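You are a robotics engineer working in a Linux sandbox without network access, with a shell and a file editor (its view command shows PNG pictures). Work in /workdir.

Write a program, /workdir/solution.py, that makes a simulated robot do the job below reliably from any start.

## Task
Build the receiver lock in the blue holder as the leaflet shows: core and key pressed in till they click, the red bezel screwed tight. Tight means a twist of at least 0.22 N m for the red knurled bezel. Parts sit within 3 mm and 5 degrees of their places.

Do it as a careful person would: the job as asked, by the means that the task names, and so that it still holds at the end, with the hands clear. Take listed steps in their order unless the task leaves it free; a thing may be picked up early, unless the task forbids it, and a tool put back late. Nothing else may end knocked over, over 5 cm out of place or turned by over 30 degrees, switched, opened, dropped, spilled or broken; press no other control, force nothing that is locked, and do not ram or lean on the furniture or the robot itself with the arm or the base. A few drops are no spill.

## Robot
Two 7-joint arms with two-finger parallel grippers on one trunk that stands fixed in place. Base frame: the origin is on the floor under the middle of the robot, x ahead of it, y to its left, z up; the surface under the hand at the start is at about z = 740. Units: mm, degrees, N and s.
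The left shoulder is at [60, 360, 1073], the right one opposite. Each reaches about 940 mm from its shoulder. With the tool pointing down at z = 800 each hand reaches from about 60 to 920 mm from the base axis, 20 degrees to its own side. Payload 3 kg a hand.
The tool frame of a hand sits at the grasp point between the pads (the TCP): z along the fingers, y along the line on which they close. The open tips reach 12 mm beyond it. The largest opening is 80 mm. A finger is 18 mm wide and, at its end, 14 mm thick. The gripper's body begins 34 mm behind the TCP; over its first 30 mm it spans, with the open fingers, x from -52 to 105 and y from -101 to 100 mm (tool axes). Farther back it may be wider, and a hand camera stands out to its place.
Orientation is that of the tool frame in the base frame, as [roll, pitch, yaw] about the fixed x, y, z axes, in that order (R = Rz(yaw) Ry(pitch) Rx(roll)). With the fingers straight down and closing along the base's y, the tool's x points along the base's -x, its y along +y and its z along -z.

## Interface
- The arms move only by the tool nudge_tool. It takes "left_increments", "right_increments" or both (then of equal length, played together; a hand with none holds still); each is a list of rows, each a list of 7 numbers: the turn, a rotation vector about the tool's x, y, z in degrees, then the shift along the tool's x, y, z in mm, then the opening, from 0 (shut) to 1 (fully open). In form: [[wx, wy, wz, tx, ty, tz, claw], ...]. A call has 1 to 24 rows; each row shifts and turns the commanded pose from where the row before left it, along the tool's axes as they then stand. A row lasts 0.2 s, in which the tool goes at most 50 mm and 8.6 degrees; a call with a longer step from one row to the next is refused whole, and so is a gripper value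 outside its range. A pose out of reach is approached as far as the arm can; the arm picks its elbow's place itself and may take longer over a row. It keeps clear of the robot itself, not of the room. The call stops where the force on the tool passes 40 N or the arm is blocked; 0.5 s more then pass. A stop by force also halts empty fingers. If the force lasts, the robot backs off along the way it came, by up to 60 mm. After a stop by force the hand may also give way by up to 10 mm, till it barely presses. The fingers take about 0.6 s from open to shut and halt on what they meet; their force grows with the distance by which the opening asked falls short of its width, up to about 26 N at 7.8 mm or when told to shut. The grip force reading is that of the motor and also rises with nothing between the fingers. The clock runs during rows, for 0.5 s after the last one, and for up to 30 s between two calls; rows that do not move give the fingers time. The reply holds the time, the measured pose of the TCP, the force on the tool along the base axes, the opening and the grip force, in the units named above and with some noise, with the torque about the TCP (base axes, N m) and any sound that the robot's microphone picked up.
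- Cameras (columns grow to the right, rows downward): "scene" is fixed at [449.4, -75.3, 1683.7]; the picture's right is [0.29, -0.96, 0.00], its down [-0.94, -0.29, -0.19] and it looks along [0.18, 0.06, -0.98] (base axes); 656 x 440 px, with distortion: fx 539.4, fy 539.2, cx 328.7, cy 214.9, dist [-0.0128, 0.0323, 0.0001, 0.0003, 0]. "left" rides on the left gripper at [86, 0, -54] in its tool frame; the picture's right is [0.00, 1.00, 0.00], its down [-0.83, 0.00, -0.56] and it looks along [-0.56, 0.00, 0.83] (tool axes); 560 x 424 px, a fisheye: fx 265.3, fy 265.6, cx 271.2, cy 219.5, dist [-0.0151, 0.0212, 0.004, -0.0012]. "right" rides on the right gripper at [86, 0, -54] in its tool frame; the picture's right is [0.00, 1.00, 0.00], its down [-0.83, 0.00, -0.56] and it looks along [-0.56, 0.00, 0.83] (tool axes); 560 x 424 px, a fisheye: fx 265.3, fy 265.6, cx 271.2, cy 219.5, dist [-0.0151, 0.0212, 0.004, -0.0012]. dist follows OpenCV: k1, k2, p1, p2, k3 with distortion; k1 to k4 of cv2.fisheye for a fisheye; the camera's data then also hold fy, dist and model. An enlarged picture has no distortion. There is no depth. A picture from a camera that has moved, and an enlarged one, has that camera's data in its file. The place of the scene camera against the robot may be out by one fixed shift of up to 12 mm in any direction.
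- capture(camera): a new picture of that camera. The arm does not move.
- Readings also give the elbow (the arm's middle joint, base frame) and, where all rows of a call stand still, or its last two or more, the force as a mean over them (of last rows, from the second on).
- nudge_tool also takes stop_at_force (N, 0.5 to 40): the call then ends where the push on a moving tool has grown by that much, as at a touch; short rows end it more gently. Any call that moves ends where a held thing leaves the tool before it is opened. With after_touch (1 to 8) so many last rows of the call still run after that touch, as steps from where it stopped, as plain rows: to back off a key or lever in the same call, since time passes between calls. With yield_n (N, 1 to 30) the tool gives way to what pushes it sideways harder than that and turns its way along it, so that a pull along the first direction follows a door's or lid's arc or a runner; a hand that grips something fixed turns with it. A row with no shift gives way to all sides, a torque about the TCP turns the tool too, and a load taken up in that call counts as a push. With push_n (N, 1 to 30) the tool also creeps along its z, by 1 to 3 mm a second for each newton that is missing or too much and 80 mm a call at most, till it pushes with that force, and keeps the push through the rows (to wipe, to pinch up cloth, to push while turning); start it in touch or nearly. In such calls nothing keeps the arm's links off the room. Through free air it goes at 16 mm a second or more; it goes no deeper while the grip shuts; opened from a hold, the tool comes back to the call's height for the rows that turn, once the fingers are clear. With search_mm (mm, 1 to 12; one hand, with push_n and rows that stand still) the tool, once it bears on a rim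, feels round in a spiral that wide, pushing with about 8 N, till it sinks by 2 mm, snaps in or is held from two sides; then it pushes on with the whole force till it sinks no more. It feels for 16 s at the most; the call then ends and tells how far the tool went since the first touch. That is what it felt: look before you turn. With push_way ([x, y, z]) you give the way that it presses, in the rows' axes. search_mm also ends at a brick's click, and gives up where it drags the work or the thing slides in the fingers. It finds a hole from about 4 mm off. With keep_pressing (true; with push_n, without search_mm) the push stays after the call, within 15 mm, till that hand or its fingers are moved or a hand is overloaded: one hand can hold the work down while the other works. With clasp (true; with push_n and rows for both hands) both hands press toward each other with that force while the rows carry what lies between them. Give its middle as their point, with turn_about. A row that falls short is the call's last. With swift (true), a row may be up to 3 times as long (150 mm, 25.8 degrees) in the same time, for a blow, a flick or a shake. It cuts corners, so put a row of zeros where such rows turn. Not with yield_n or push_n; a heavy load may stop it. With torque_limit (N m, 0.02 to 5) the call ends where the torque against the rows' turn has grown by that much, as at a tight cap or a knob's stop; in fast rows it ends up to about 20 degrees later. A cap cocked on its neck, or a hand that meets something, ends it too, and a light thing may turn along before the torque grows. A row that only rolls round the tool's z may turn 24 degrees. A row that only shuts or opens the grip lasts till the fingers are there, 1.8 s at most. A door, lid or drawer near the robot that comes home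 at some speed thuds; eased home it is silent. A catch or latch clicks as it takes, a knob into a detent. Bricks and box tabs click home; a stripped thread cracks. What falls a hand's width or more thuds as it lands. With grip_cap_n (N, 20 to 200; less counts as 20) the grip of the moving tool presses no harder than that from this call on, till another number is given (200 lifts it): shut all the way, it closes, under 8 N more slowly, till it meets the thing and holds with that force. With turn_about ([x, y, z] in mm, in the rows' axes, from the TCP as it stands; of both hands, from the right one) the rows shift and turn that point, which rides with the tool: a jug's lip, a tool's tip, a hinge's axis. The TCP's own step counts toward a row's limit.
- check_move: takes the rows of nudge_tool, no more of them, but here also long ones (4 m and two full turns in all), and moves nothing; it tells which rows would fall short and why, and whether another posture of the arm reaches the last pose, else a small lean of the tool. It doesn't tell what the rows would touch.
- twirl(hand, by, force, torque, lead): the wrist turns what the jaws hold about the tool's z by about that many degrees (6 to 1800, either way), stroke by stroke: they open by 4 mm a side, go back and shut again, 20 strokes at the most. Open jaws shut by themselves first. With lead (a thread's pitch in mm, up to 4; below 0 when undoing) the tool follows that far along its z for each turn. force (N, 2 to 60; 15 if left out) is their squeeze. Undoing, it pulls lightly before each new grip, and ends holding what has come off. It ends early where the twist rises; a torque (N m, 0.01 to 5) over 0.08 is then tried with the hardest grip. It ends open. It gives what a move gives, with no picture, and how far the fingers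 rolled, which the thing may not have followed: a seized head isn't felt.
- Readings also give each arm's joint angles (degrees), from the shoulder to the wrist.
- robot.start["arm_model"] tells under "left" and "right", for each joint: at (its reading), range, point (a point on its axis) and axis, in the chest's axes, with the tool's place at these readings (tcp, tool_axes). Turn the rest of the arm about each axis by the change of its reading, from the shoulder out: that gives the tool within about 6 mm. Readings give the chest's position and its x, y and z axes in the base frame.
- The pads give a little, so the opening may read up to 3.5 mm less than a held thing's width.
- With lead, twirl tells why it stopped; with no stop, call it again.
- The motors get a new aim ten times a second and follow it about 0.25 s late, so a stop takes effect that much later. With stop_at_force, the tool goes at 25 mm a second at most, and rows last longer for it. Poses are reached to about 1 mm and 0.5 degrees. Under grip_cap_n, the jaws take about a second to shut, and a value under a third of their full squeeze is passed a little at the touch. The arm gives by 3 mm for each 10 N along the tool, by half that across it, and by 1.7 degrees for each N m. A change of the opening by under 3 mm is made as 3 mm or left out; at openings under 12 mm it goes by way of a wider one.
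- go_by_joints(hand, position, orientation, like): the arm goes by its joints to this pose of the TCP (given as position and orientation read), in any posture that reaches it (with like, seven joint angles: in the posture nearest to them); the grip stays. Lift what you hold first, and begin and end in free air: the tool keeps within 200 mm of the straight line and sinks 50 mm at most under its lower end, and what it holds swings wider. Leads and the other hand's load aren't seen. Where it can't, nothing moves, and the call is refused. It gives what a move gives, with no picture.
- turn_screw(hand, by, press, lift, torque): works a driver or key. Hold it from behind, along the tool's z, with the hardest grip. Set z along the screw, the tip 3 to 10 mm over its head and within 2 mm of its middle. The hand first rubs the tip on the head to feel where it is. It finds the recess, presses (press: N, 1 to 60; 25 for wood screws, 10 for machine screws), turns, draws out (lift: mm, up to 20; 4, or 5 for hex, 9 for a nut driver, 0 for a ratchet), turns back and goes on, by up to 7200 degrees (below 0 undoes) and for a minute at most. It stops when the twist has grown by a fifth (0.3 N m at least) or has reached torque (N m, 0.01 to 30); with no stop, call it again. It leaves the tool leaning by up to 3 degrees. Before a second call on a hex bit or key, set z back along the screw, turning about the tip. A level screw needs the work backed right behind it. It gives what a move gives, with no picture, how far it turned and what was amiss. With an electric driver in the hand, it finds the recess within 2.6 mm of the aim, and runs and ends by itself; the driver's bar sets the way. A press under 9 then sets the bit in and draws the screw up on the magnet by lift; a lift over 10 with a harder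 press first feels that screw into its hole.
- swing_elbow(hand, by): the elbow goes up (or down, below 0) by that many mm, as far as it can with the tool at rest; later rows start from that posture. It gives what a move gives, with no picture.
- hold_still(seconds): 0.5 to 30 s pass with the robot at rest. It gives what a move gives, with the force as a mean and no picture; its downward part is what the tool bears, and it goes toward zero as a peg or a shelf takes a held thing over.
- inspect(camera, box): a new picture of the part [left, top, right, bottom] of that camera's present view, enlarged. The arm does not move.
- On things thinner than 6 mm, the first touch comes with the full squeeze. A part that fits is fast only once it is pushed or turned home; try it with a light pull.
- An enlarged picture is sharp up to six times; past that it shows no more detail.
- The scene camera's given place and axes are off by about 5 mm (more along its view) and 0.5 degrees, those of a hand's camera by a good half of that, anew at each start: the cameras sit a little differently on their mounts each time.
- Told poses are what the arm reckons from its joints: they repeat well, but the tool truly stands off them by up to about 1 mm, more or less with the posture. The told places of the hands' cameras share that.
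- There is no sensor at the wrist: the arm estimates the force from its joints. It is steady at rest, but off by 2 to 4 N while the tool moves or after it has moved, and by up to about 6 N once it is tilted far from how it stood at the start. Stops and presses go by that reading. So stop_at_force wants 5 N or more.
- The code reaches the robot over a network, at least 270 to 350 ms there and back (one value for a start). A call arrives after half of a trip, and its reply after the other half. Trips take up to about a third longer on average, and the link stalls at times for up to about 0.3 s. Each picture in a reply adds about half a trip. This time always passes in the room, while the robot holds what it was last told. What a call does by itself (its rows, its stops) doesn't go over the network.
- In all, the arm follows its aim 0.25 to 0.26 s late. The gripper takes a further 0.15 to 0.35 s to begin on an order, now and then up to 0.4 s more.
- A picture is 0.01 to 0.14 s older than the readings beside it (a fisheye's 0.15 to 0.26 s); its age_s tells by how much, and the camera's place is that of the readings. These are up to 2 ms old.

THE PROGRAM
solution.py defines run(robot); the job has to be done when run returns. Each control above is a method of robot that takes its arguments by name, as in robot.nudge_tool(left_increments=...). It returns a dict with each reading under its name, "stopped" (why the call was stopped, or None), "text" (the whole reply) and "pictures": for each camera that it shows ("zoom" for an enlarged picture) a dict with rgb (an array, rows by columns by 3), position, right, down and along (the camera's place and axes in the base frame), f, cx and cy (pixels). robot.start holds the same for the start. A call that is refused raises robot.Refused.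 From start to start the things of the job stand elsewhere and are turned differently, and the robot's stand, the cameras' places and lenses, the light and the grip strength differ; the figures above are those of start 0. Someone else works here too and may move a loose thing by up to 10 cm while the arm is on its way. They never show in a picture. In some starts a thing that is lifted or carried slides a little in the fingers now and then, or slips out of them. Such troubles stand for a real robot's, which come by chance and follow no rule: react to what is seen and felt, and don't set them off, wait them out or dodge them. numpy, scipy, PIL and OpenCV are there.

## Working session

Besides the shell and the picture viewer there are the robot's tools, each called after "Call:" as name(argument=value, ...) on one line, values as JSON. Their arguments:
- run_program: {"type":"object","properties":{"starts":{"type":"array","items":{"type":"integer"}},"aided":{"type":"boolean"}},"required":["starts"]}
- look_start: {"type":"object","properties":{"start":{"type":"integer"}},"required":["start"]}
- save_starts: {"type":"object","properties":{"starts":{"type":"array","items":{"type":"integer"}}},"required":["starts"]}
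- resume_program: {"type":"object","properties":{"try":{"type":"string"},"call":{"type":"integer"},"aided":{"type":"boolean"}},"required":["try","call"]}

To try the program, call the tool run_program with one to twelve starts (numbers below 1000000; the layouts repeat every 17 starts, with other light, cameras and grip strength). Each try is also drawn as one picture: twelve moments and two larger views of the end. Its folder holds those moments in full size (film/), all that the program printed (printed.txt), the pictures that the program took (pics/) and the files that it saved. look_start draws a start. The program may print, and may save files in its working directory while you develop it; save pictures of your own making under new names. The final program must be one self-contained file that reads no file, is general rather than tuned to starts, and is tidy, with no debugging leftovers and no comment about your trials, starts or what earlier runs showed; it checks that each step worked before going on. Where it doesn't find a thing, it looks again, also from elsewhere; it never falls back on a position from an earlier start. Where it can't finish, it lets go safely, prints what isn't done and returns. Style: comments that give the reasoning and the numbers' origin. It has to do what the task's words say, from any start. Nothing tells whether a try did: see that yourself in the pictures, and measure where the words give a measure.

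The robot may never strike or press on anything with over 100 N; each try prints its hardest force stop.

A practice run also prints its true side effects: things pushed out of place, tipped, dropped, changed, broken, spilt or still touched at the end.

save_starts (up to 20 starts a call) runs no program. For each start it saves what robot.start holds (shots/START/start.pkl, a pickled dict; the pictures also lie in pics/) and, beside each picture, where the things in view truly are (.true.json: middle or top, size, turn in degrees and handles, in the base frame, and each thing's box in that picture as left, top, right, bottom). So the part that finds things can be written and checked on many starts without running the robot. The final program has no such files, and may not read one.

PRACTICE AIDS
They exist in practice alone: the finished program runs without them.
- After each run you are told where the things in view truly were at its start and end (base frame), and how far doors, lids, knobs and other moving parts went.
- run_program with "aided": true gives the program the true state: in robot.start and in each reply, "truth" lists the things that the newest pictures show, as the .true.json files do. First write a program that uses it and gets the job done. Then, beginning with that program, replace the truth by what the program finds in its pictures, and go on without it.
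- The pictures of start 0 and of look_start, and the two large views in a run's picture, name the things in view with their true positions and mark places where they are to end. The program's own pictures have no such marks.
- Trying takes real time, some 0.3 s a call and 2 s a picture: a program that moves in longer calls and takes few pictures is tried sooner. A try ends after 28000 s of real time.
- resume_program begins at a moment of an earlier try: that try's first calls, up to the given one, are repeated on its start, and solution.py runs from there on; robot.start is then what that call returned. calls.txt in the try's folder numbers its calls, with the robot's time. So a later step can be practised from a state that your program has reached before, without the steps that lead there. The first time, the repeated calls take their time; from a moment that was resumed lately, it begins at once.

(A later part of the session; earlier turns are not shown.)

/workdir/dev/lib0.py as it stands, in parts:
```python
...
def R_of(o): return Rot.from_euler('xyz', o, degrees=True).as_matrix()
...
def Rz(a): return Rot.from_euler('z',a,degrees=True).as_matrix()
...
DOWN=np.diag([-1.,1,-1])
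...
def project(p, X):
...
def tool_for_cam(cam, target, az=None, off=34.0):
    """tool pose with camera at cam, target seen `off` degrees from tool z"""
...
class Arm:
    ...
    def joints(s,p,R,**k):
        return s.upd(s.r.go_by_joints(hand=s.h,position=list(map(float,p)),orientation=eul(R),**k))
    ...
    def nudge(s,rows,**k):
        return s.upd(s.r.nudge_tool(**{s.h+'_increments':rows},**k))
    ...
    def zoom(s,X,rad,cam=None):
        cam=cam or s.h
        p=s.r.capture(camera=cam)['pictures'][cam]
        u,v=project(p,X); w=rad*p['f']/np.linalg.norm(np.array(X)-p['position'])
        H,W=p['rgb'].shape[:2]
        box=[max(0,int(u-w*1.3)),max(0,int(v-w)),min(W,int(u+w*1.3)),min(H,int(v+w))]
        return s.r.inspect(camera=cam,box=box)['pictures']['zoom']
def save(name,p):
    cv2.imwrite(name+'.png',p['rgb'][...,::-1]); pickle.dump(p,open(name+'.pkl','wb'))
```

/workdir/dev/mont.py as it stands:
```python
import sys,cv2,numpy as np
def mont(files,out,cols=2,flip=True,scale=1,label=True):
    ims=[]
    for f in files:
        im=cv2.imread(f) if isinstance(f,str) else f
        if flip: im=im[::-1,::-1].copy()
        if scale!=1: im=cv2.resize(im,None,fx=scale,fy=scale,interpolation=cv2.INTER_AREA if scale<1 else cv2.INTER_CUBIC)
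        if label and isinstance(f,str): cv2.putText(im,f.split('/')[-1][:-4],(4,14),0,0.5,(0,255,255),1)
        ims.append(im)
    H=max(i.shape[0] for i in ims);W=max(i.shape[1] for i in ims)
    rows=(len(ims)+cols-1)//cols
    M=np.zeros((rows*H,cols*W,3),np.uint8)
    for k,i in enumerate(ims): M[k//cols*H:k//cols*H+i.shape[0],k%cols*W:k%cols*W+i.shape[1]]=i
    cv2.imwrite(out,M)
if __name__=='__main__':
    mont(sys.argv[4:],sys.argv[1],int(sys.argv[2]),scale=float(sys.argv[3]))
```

View /workdir/pics/a.png

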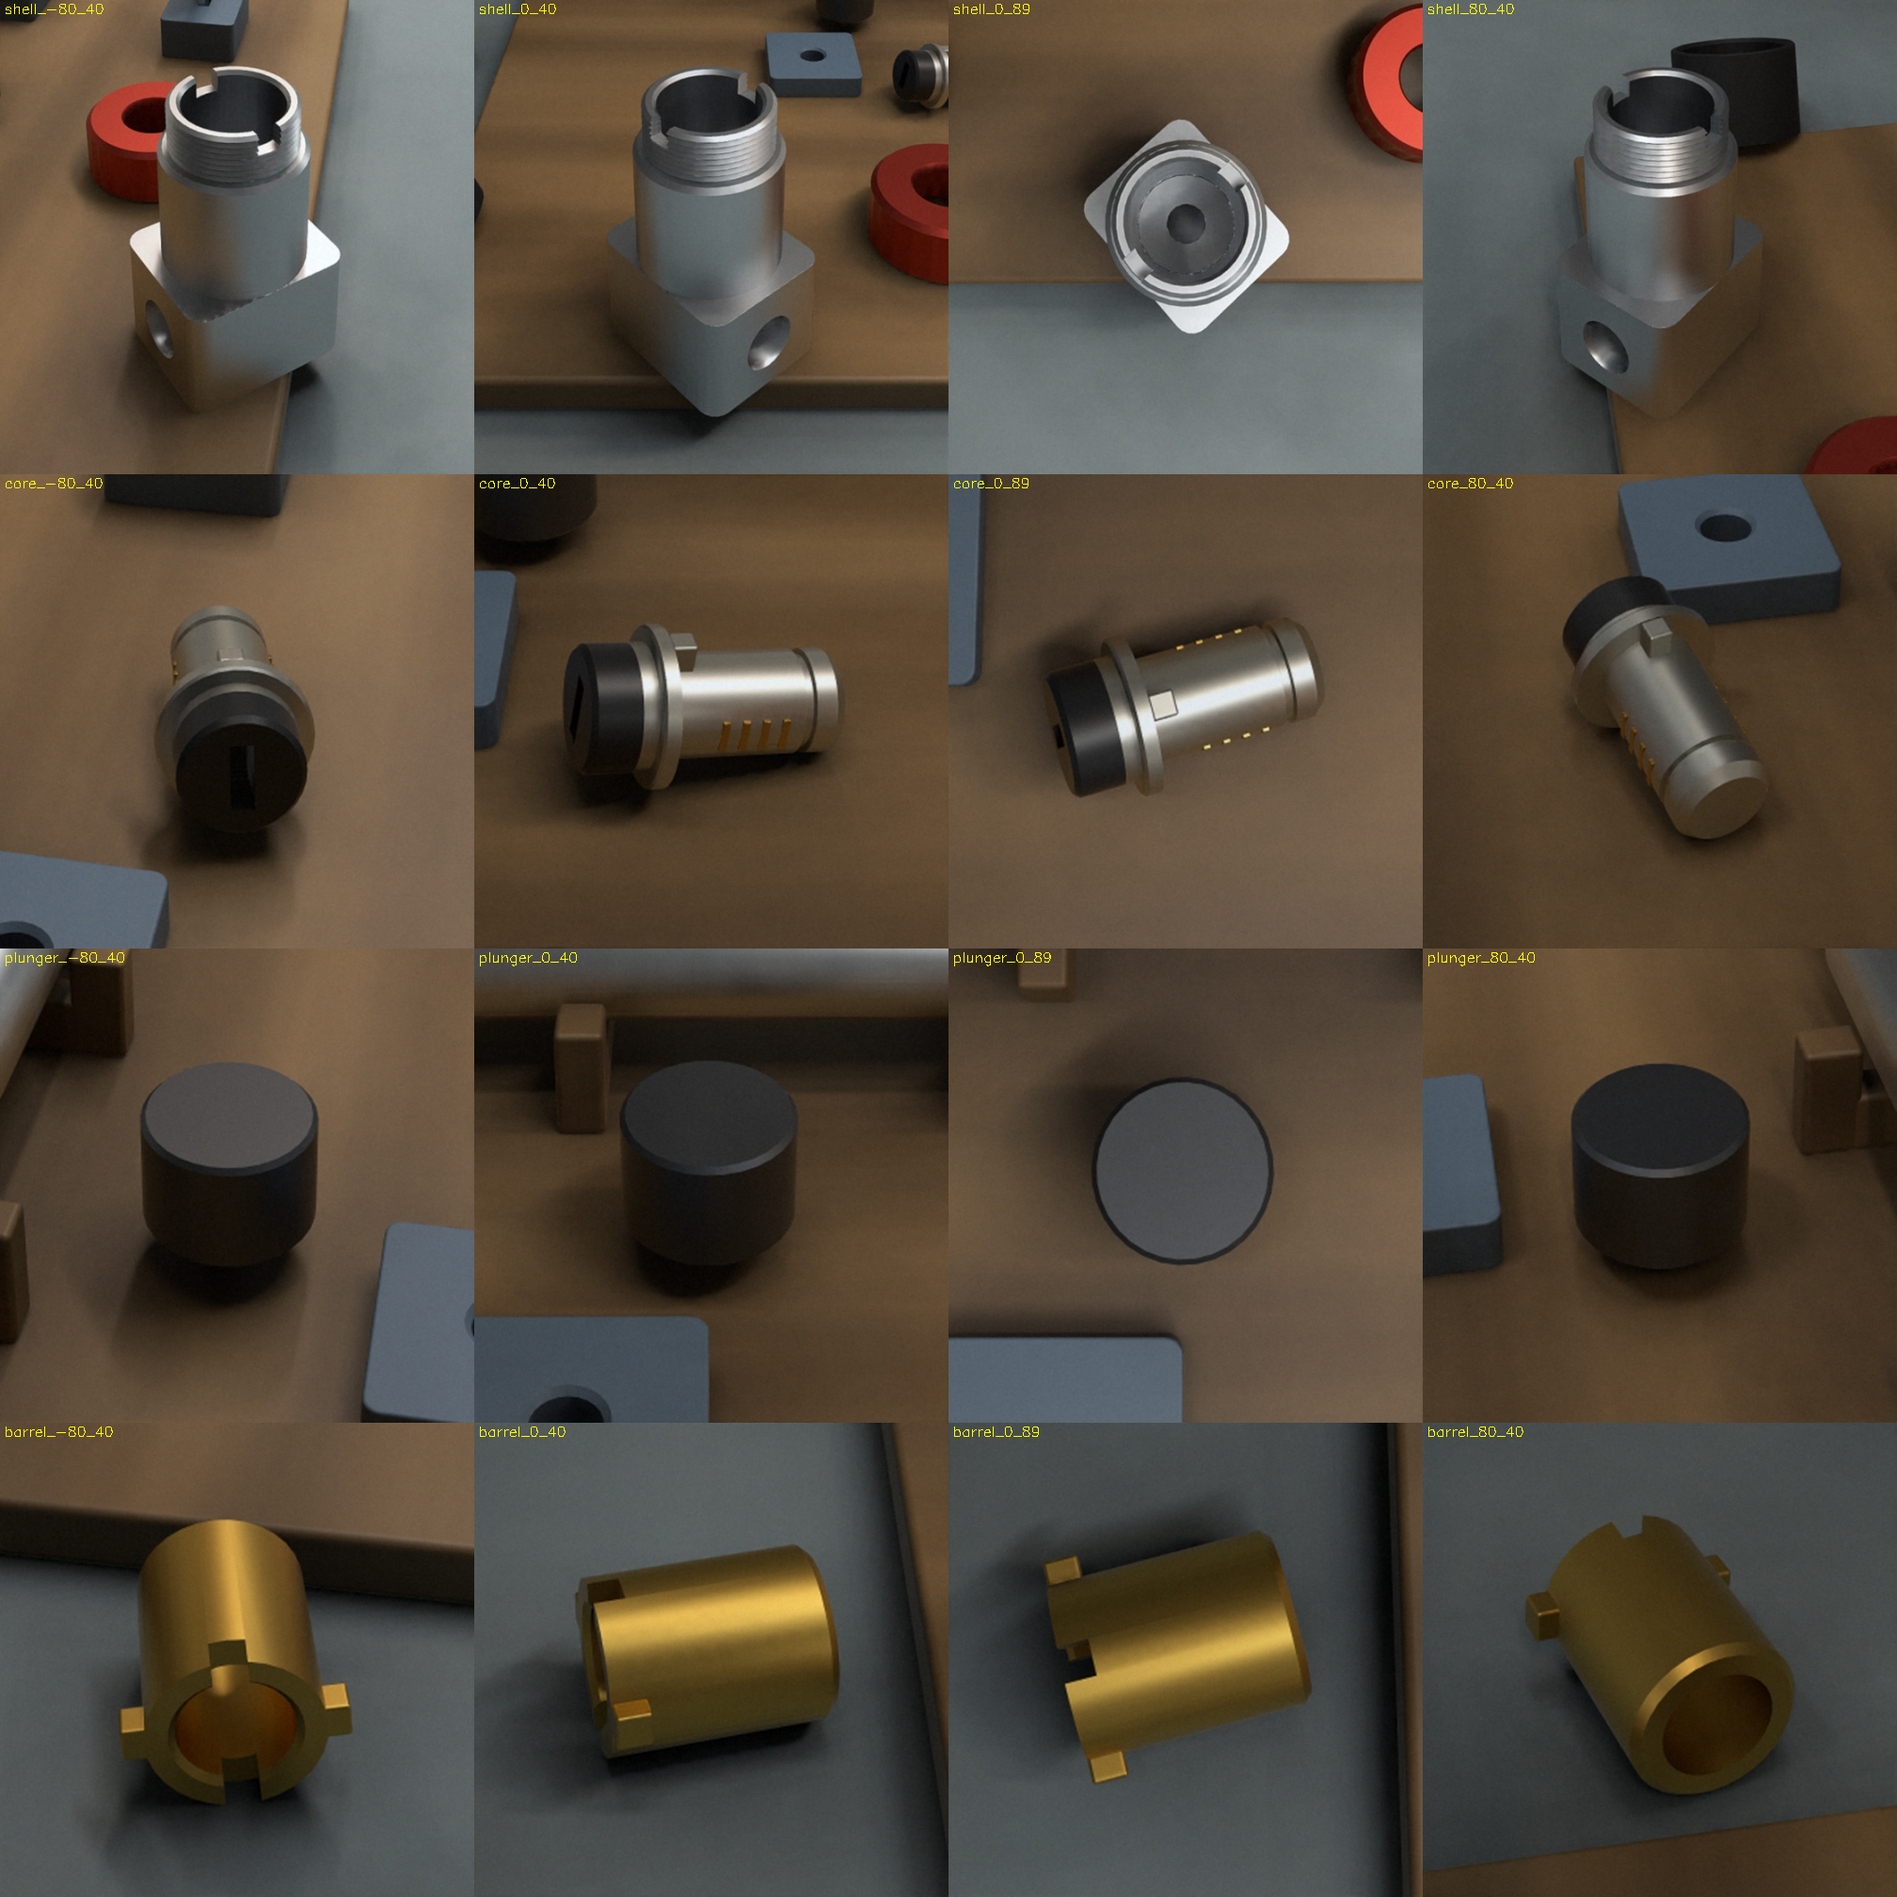

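View /workdir/pics/b.png

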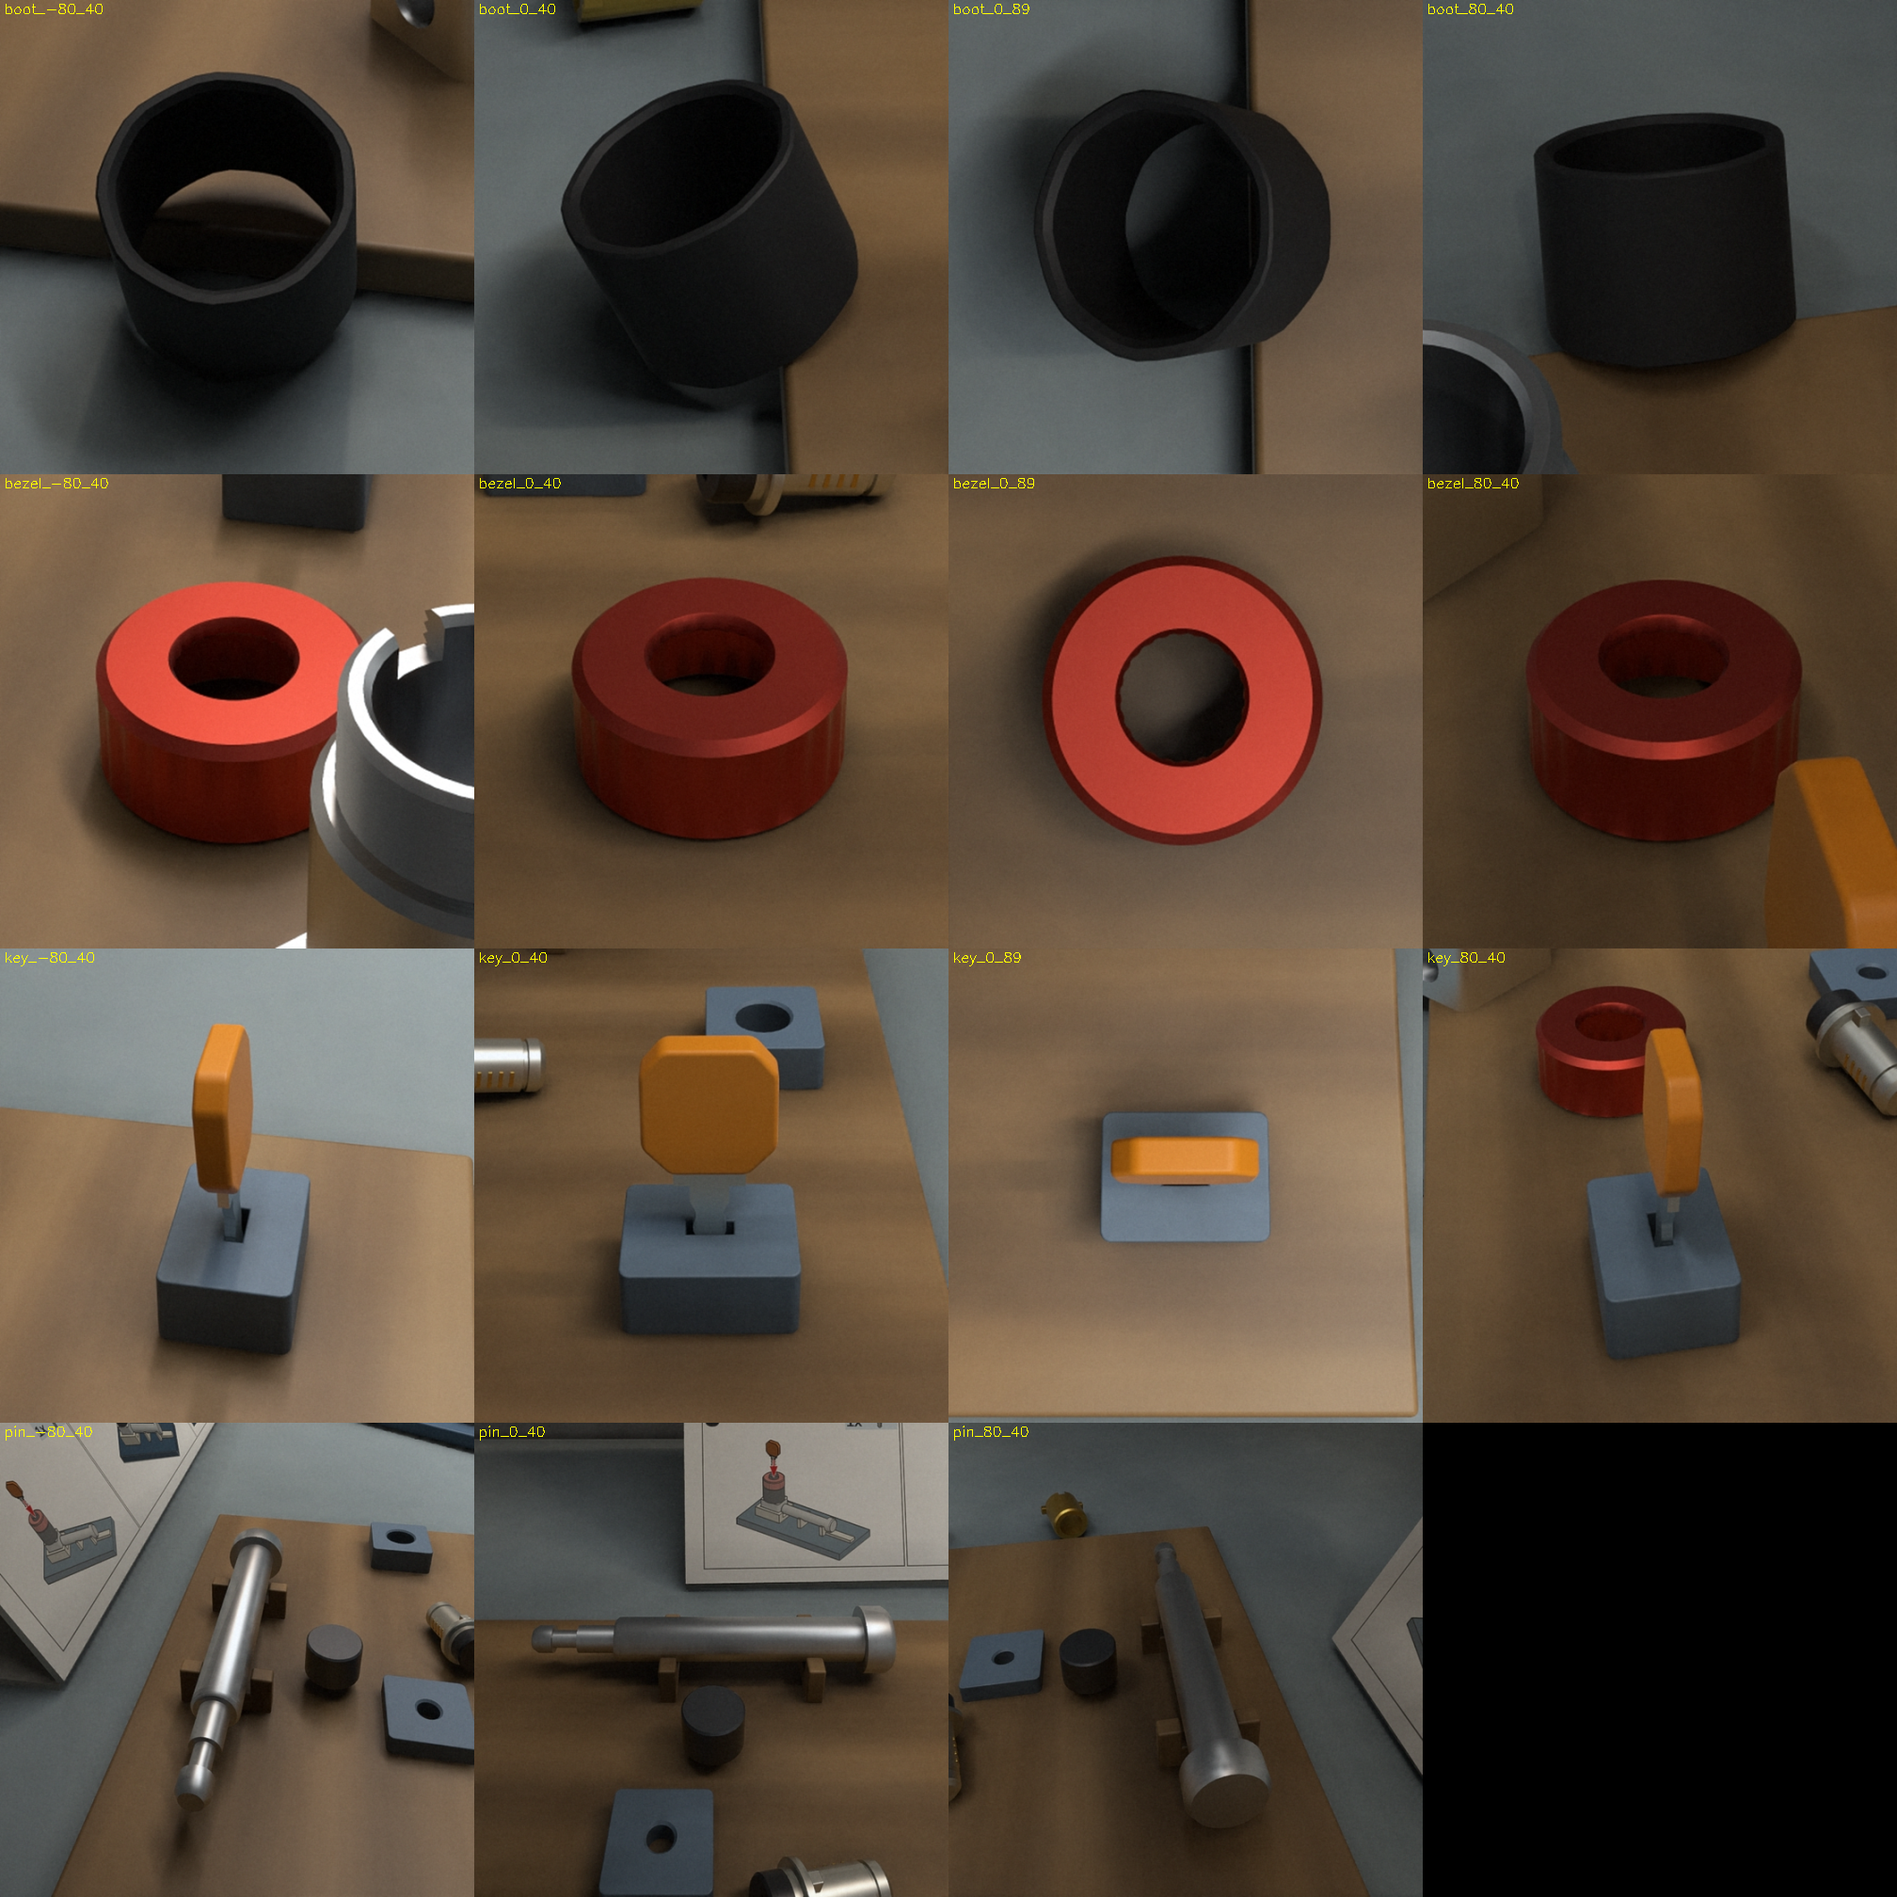

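View /workdir/pics/c.png

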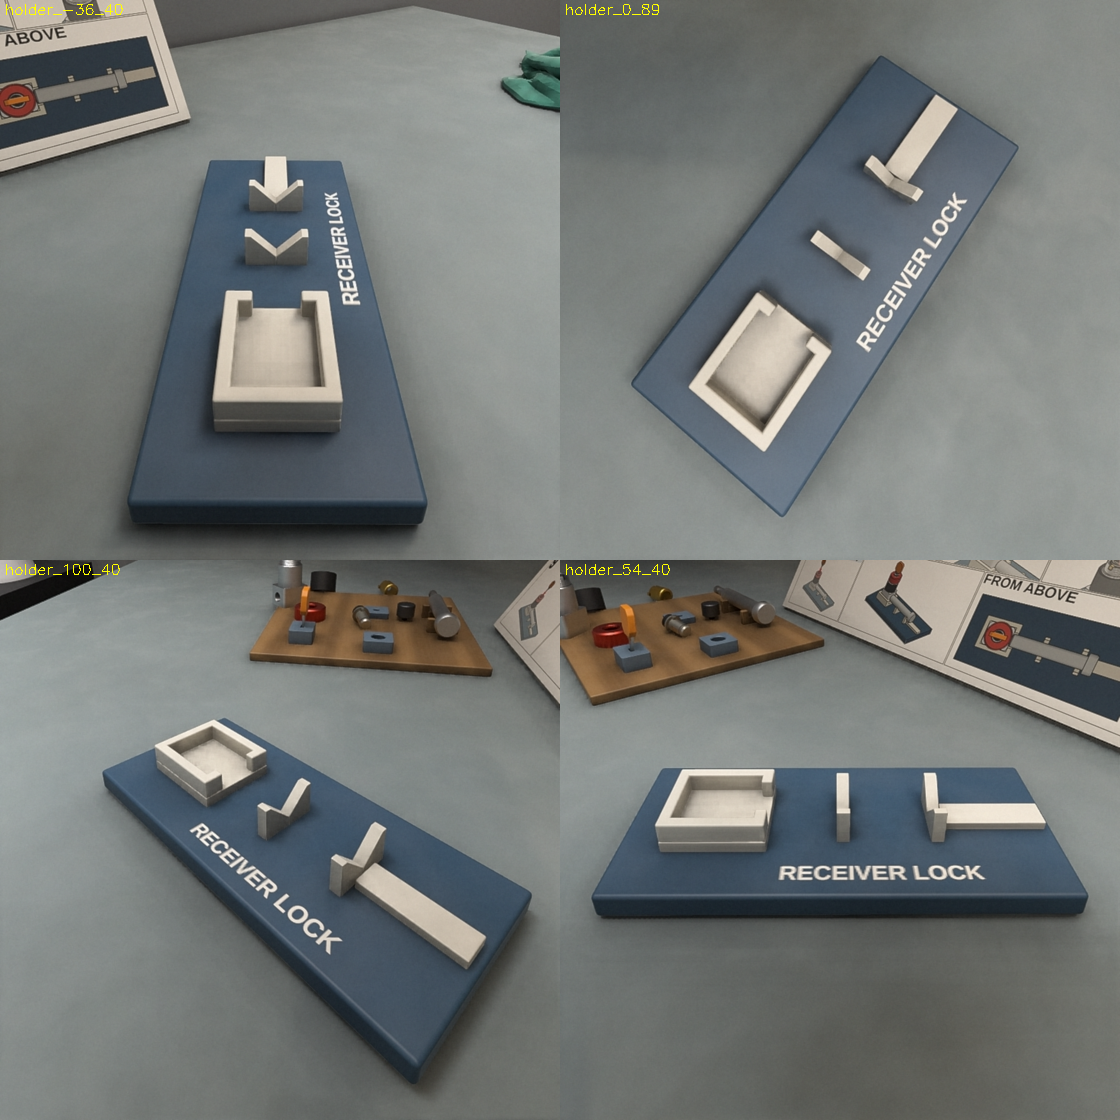

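```bash
cd /workdir
python3 - <<'EOF'
import pickle,sys
sys.path.insert(0,'dev')
from lib0 import *
np.set_printoptions(precision=2,suppress=True)
for i in range(17):
    d=pickle.load(open(f'shots/{i}/start.pkl','rb'))
    s=''
    for h in ['left','right']:
        p=d['pictures'][h];R=R_of(d[h+'_orientation'])
        s+=f"{R.T@(p['position']-d[h+'_position'])} {R.T@p['along']} f{p['f']} {p['rgb'].shape[:2]} {p.get('model')} | "
    print(i,s,d['pictures']['scene']['position'],d['pictures']['scene']['f'],d['chest position'],d['arm_model']['left']['point'][0])
EOF
cat > solution.py <<'EOF'
import sys,time; sys.path.insert(0,'/workdir/dev')
from lib0 import *
def run(robot):
    t0=time.time()
    L=Arm(robot,'left'); Rr=Arm(robot,'right')
    def shot(name,X,rad):
        save(name,L.zoom(X,rad)); pickle.dump({k:v for k,v in robot.hold_still(seconds=0.5).items()},open(name+'.state','wb'))
    X=np.array([550,-100,1000.])
    for g in (1,0.5,0.25,0):
        Rr.g=g; Rr.nudge([[0,0,0,0,0,0,g]]*3)
        o=robot.capture(camera='right'); save(f'own{g}',o['pictures']['right'])
        o=robot.inspect(camera='right',box=[130,200,420,424]); save(f'ownz{g}',o['pictures']['zoom']); print(o)
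        pickle.dump(robot.hold_still(seconds=0.5),open(f'ownz{g}.state','wb'))
    Rr.g=0.4; Rr.nudge([[0,0,0,0,0,0,0.4]]*3)
    p,R=tool_for_cam([550,330,1000],X,off=20); L.joints(p,R)
    for yaw in (0,90,-90):
        Rr.joints(X,Rz(yaw)@DOWN)
        shot(f'hand{yaw}',X+[0,0,100],190)
        shot(f'fing{yaw}',X+[0,0,20],50)
    print(time.time()-t0)
EOF
```

```text
0 [ 85.8   0.8 -53.9] [-0.56 -0.    0.83] f265.3 (424, 560) fisheye | [ 87.3    1.45 -54.2 ] [-0.56 -0.    0.83] f265.3 (424, 560) fisheye |  [ 449.4  -75.3 1683.7] 539.4 [-0.1, -0.1, 1072.9] [60.0, 360.0, 0.0]
1 [ 86.6   0.2 -53.8] [-0.56 -0.    0.83] f265.3 (424, 560) fisheye | [ 87.7  -0.3 -54. ] [-0.56 -0.    0.83] f265.3 (424, 560) fisheye |  [ 214.4  536.3 1307.4] 548.3 [0.0, -0.1, 1073.0] [60.0, 360.0, 0.0]
2 [ 86.1   -0.59 -54.  ] [-0.56 -0.    0.83] f265.3 (424, 560) fisheye | [ 84.8   -0.15 -53.9 ] [-0.56 -0.    0.83] f265.3 (424, 560) fisheye |  [ 404.   -32.1 1705.4] 555.7 [0.1, -0.1, 1073.0] [60.0, 360.0, 0.0]
3 [ 86.9   0.1 -54.1] [-0.56  0.    0.83] f265.3 (424, 560) fisheye | [ 87.29  -1.4  -54.15] [-0.56  0.    0.83] f265.3 (424, 560) fisheye |  [ 366.2  -16.5 1671.4] 587.6 [-0.1, 0.0, 1072.9] [60.0, 360.0, 0.0]
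4 [ 85.4    0.35 -53.9 ] [-0.56 -0.    0.83] f265.3 (424, 560) fisheye | [ 86.1   1.6 -54.2] [-0.56  0.    0.83] f265.3 (424, 560) fisheye |  [ 438.3   49.6 1691.6] 587.6 [0.1, -0.0, 1073.0] [60.0, 360.0, 0.0]
5 [ 85.9   0.7 -54.3] [-0.56 -0.    0.83] f265.3 (424, 560) fisheye | [ 87.4    1.05 -54.15] [-0.56 -0.    0.83] f265.3 (424, 560) fisheye |  [ 479.2   69.8 1698.8] 545.5 [-0.2, 0.0, 1072.9] [60.0, 360.0, 0.0]
6 [ 85.7   0.5 -53.9] [-0.56  0.    0.83] f265.3 (424, 560) fisheye | [ 86.6   1.3 -53.9] [-0.56 -0.    0.83] f265.3 (424, 560) fisheye |  [ 423.3   46.9 1692.8] 518.8 [0.1, 0.1, 1073.1] [60.0, 360.0, 0.0]
7 [ 86.9    0.15 -54.2 ] [-0.56  0.    0.83] f265.3 (424, 560) fisheye | [ 86.9   -1.34 -54.1 ] [-0.56  0.    0.83] f265.3 (424, 560) fisheye |  [ 314.1    2.2 1707.6] 587.6 [-0.1, 0.1, 1073.0] [60.0, 360.0, 0.0]
8 [ 86.4   0.4 -53.9] [-0.56 -0.    0.83] f265.3 (424, 560) fisheye | [ 87.3   -1.26 -53.9 ] [-0.56 -0.    0.83] f265.3 (424, 560) fisheye |  [ 348.9   56.5 1705.8] 587.6 [0.3, -0.1, 1073.2] [60.0, 360.0, 0.0]
9 [ 86.19   0.85 -53.95] [-0.56 -0.    0.83] f265.3 (424, 560) fisheye | [ 87.7   0.6 -54.1] [-0.56 -0.    0.83] f265.3 (424, 560) fisheye |  [ 263.5   33.1 1665.7] 587.0 [0.0, 0.1, 1073.0] [60.0, 360.0, 0.0]
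10 [ 85.6  -0.5 -54.1] [-0.56 -0.    0.83] f265.3 (424, 560) fisheye | [ 85.1    0.45 -54.2 ] [-0.56 -0.    0.83] f265.3 (424, 560) fisheye |  [ 365.5   45.2 1660.9] 551.9 [0.1, 0.1, 1073.1] [60.0, 360.0, 0.0]
11 [ 86.6  -0.7 -54. ] [-0.56  0.    0.83] f265.3 (424, 560) fisheye | [ 85.6   -1.44 -53.95] [-0.56  0.    0.83] f265.3 (424, 560) fisheye |  [ 463.8  -47.7 1689. ] 587.6 [-0.2, 0.1, 1073.1] [60.0, 360.0, 0.0]
12 [ 85.6  -0.  -54.1] [-0.56 -0.    0.83] f265.3 (424, 560) fisheye | [ 85.7   1.6 -54. ] [-0.56 -0.    0.83] f265.3 (424, 560) fisheye |  [ 432.7  -59.5 1702.7] 436.0 [0.2, 0.1, 1073.0] [60.0, 360.0, 0.0]
13 [ 86.5   0.5 -54.1] [-0.56  0.    0.83] f265.3 (424, 560) fisheye | [ 87.6    0.15 -53.9 ] [-0.56  0.    0.83] f265.3 (424, 560) fisheye |  [ 396.4   15.8 1660.7] 587.6 [0.1, -0.1, 1073.0] [60.0, 360.0, 0.0]
14 [ 86.6   0.5 -54.1] [-0.56  0.    0.83] f265.3 (424, 560) fisheye | [ 87.3  -1.1 -53.8] [-0.56  0.    0.83] f265.3 (424, 560) fisheye |  [ 461.3  -55.3 1675.4] 587.6 [0.1, -0.2, 1072.9] [60.0, 360.0, 0.0]
15 [ 86.8  -0.7 -53.9] [-0.56  0.    0.83] f265.3 (424, 560) fisheye | [ 85.3   -1.25 -54.2 ] [-0.56  0.    0.83] f265.3 (424, 560) fisheye |  [ 369.2   16.1 1683.6] 532.7 [-0.0, -0.0, 1072.9] [60.0, 360.0, 0.0]
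16 [ 86.9  -0.1 -54.1] [-0.56  0.    0.83] f265.3 (424, 560) fisheye | [ 86.3  -1.2 -54. ] [-0.56  0.    0.83] f265.3 (424, 560) fisheye |  [ 406.2  263.5 1679.1] 568.5 [0.0, 0.1, 1073.0] [60.0, 360.0, 0.0]
```

Call:
run_program(starts=[29])

```text
start 29: the program ran to its end; ended at 45 s after 39 calls; force stops 0; side effects: none; picture: runs/006_start29/film.png
truly, at the start (base frame, mm): blue lock holder middle [625.0, -143.0, 756.0], turned -36.0 degrees; chrome lock shell middle [568.0, 257.0, 779.0], turned -138.0 degrees; long steel pin middle [743.0, 212.0, 765.0], turned 1.0 degrees; dark plunger middle [707.0, 211.0, 759.0], turned -104.0 degrees; brass barrel middle [694.0, 350.0, 750.0], turned 14.0 degrees; rubber boot middle [603.0, 335.0, 759.0], turned 116.0 degrees; black faced core middle [659.0, 185.0, 758.0], turned -74.0 degrees; red knurled bezel middle [600.0, 200.0, 756.0], turned -90.0 degrees; orange key middle [601.0, 130.0, 775.0], turned -90.0 degrees; receiver parts board middle [665.0, 205.0, 752.0], turned -90.0 degrees; receiver lock leaflet middle [909.0, 17.0, 873.0], turned -88.0 degrees
truly, at the end (base frame, mm): blue lock holder middle [625.0, -143.0, 756.0], turned -36.0 degrees; chrome lock shell middle [568.0, 257.0, 779.0], turned -138.0 degrees; long steel pin middle [743.0, 212.0, 765.0], turned 1.0 degrees; dark plunger middle [707.0, 211.0, 759.0], turned -104.0 degrees; brass barrel middle [694.0, 350.0, 750.0], turned 14.0 degrees; rubber boot middle [603.0, 335.0, 759.0], turned 116.0 degrees; black faced core middle [659.0, 185.0, 758.0], turned -74.0 degrees; red knurled bezel middle [600.0, 200.0, 756.0], turned -90.0 degrees; orange key middle [601.0, 130.0, 775.0], turned -90.0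 degrees; receiver parts board middle [665.0, 205.0, 752.0], turned -90.0 degrees; receiver lock leaflet middle [909.0, 17.0, 873.0], turned -88.0 degrees
.211, 'rgb': array([[[136, 144, 146],
        [143, 148, 151],
        [136, 142, 146],
        ...,
        [100,  76,  53],
        [101,  78,  55],
        [100,  77,  53]],

       [[137, 145, 148],
        [138, 144, 147],
        [139, 146, 148],
        ...,
        [ 98,  74,  50],
        [ 98,  75,  49],
        [ 96,  74,  49]],

       [[139, 145, 148],
        [138, 144, 147],
        [140, 145, 148],
        ...,
        [100,  76,  53],
        [ 99,  75,  51],
        [ 97,  75,  51]],

       ...,

       [[105, 109, 113],
        [103, 108, 113],
        [102, 106, 111],
        ...,
        [ 84,  89,  93],
        [ 85,  91,  94],
        [ 88,  93,  96]],

       [[106, 108, 113],
        [107, 109, 114],
        [103, 107, 112],
        ...,
        [ 86,  90,  95],
        [ 85,  91,  95],
        [ 86,  92,  94]],

       [[104, 105, 113],
        [103, 105, 111],
        [102, 105, 111],
        ...,
        [ 88,  92,  96],
        [ 87,  91,  94],
        [ 85,  91,  93]]], shape=(560, 560, 3), dtype=uint8)}}}
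{'stopped': None, 'text': '1.33 times; it has an f, cx and cy of its own', '1.33 times; it has an f, cx and cy of its own': '', 'pictures': {'zoom': {'position': array([ 556.8, -116. , 1084.3]), 'right': array([1.2e-03, 1.0e+00, 8.0e-04]), 'down': array([ 0.8269, -0.0014,  0.5624]), 'along': array([ 0.5624,  0.    , -0.8269]), 'f': 353.8, 'cx': 270.4, 'cy': 95.7, 'age_s': 0.213, 'rgb': array([[[135, 144, 147],
        [138, 146, 149],
        [138, 147, 150],
        ...,
        [100,  75,  51],
        [102,  79,  54],
        [105,  81,  55]],

       [[144, 151, 155],
        [141, 148, 152],
        [142, 148, 153],
        ...,
        [100,  75,  51],
        [101,  77,  52],
        [ 99,  74,  49]],

       [[144, 152, 155],
        [144, 150, 154],
        [142, 149, 152],
        ...,
        [101,  76,  52],
        [102,  77,  52],
        [102,  77,  52]],

       ...,

       [[104, 107, 113],
        [105, 109, 114],
        [106, 110, 114],
        ...,
        [ 89,  95,  99],
        [ 88,  93,  97],
        [ 87,  92,  96]],

       [[104, 108, 112],
        [105, 109, 114],
        [106, 111, 116],
        ...,
        [ 88,  94,  97],
        [ 87,  92,  95],
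        [ 90,  94,  98]],

       [[106, 107, 114],
        [103, 108, 114],
        [105, 108, 113],
        ...,
        [ 87,  93,  96],
        [ 89,  94,  98],
        [ 94,  98, 101]]], shape=(560, 560, 3), dtype=uint8)}}}
33.86526679992676
```

```bash
cd /workdir; R=runs/006_start29; python3 dev/mont.py pics/a.png 3 1 $R/hand0.png $R/hand90.png $R/hand-90.png $R/fing0.png $R/fing90.png $R/fing-90.png $R/ownz1.png $R/ownz0.25.png $R/ownz0.png; python3 - <<'EOF'
import pickle,sys,glob
sys.path.insert(0,'dev')
from lib0 import *
np.set_printoptions(precision=4,suppress=True)
for n,h in [('ownz1','right'),('ownz0','right'),('hand0','left'),('fing0','left')]:
    p=pickle.load(open(f'runs/006_start29/{n}.pkl','rb'));d=pickle.load(open(f'runs/006_start29/{n}.state','rb'))
    R=R_of(d[h+'_orientation'])
    print(n,R.T@(p['position']-d[h+'_position']),R.T@p['along'],R.T@p['right'],p['f'],p['cx'],p['cy'],d['right_opening'])
EOF
```

```text
ownz1 [ 87.9  -0.1 -54. ] [-0.5624 -0.      0.8269] [-0.0013  1.     -0.0008] 353.8 270.4 95.7 80.1
ownz0 [ 87.9  -0.1 -54. ] [-0.5624 -0.      0.8269] [-0.0012  1.     -0.0008] 353.8 270.4 95.7 0.0
hand0 [ 86.9868  -0.3512 -54.7206] [-0.5627 -0.0015  0.8266] [-0.0001  1.      0.0017] 412.4 280.3 289.6 32.0
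fing0 [ 86.9868  -0.3512 -54.7206] [-0.5628 -0.0015  0.8266] [-0.0001  1.      0.0017] 1778.3 281.5 647.4 32.0
```

View /workdir/pics/a.png

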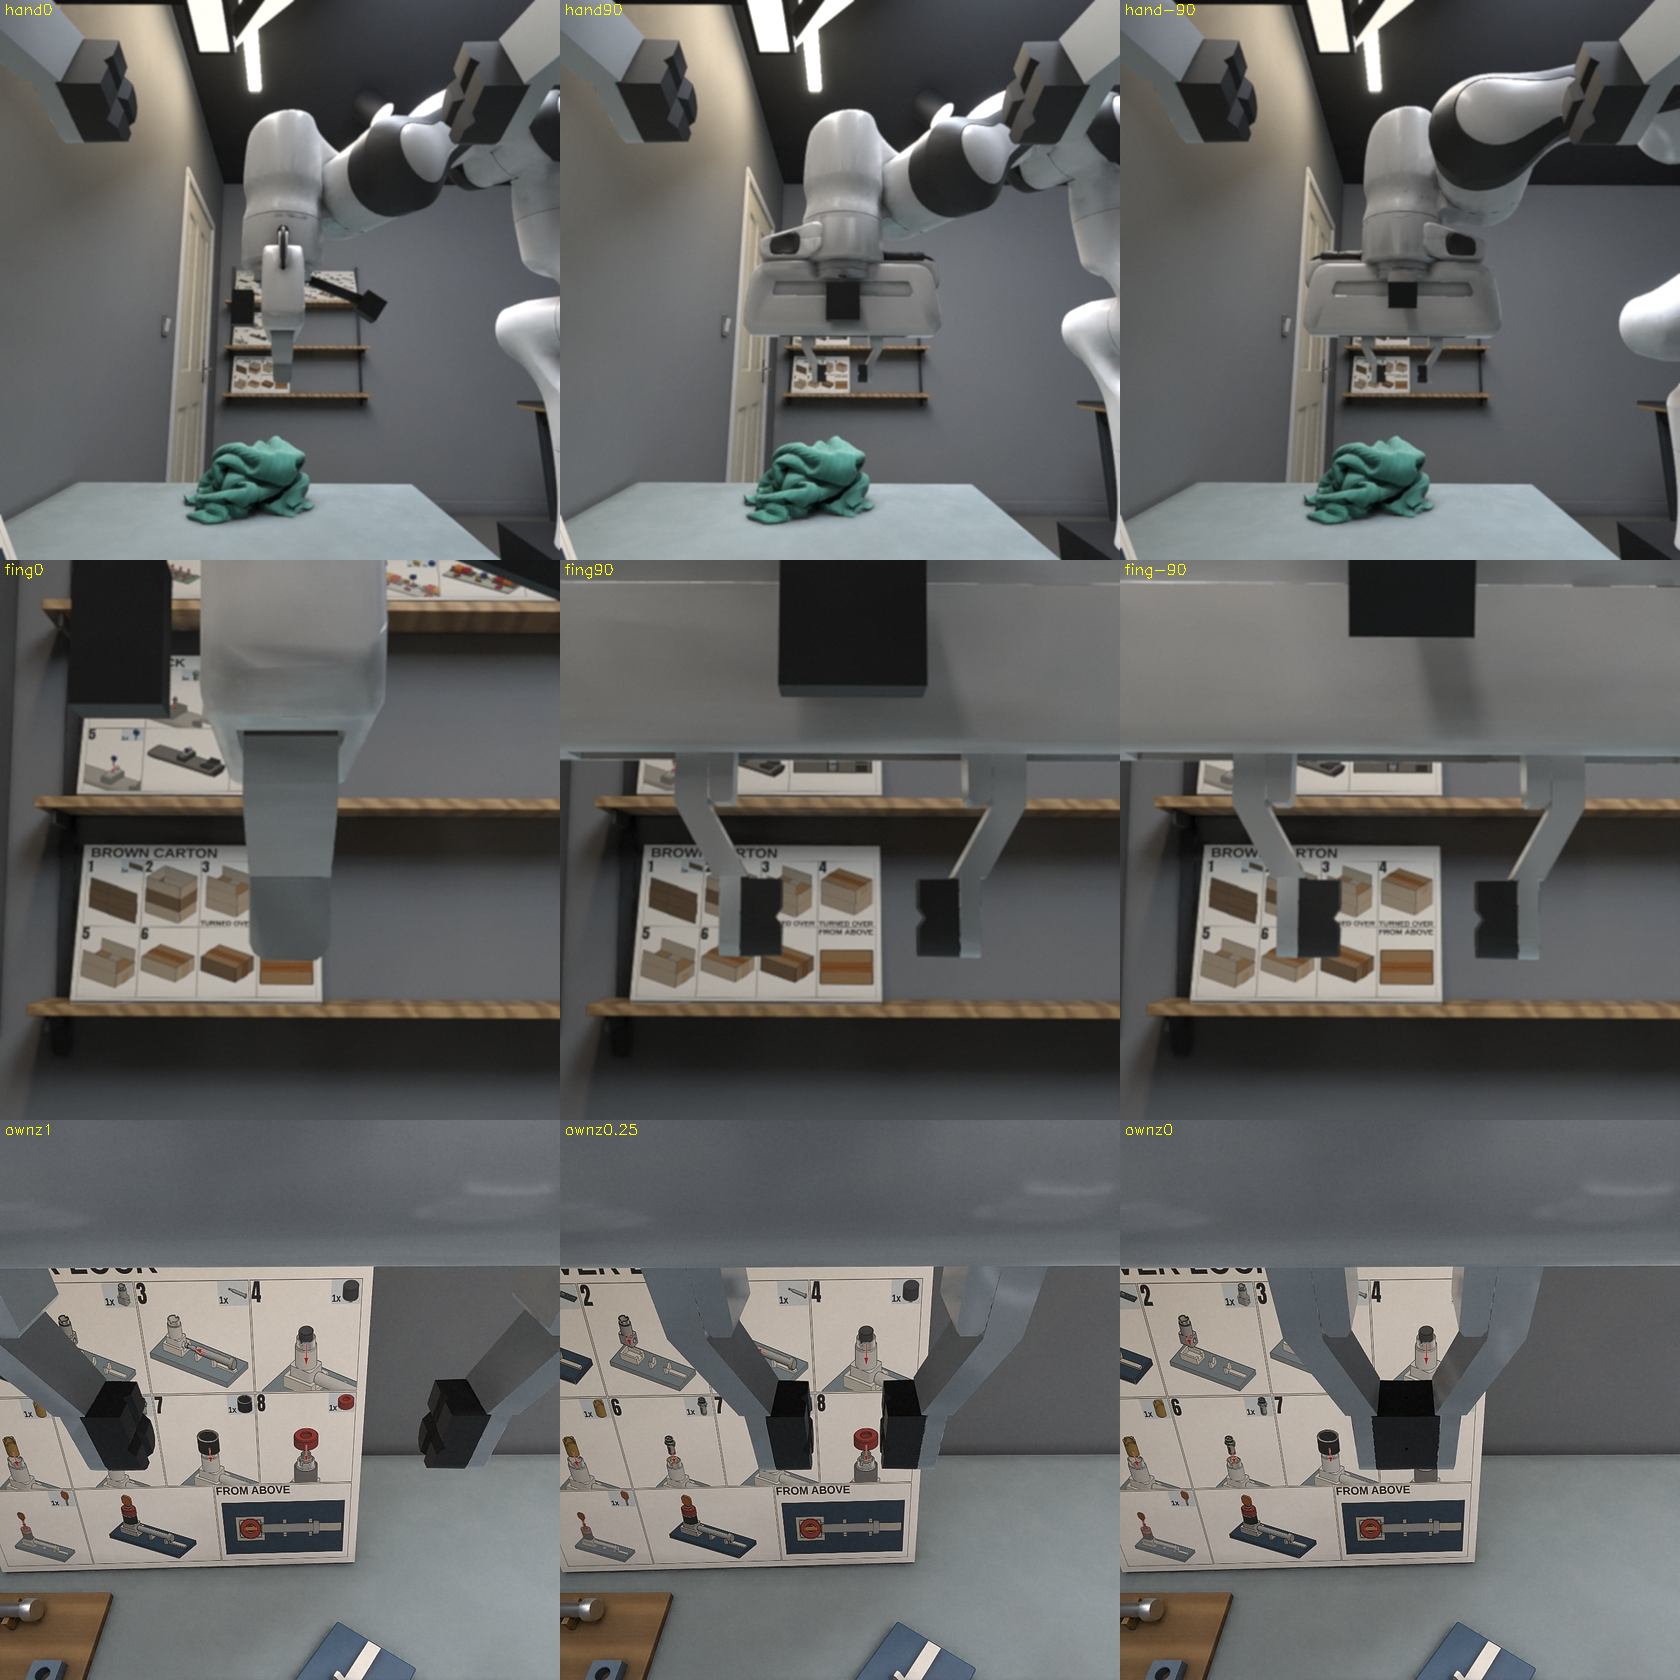

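```bash
cd /workdir; python3 - <<'EOF'
import pickle,sys,glob
sys.path.insert(0,'dev')
from lib0 import *
def rect(n,ax,ar,zr,s,off=0,step=20):
    p=pickle.load(open(f'runs/006_start29/{n}.pkl','rb'));d=pickle.load(open(f'runs/006_start29/{n}.state','rb'))
    R=R_of(d['right_orientation']);P=np.array(d['right_position'])
    a=np.arange(ar[0],ar[1],1/s);z=np.arange(zr[0],zr[1],1/s)
    A,Z=np.meshgrid(a,z);Q=np.zeros(A.shape+(3,));Q[...,ax]=A;Q[...,2]=Z;Q[...,1-ax]=off
    uv=project(p,Q@R.T+P).astype(np.float32)
    im=cv2.remap(p['rgb'][...,::-1].copy(),uv[...,0],uv[...,1],cv2.INTER_CUBIC)
    for v in range(-400,400,step):
        x=int((v-ar[0])*s);y=int((v-zr[0])*s)
        for w in range(-400,400,step):
            cv2.circle(im,(x,int((w-zr[0])*s)),1,(0,255,255),-1)
        cv2.putText(im,str(v),(x-8,12),0,0.35,(0,255,0),1);cv2.putText(im,str(v),(0,y+3),0,0.35,(0,255,0),1)
    return im
a=rect('hand0',0,(-100,200),(-320,30),2);b=rect('hand90',1,(-150,150),(-320,30),2)
c=rect('fing0',0,(-60,40),(-70,20),6,step=5);d=rect('fing90',1,(-50,50),(-70,20),6,step=5)
cv2.imwrite('pics/a.png',np.vstack([np.hstack([a,b]),np.hstack([c,d])]))
EOF
```

```text
(no output)
```

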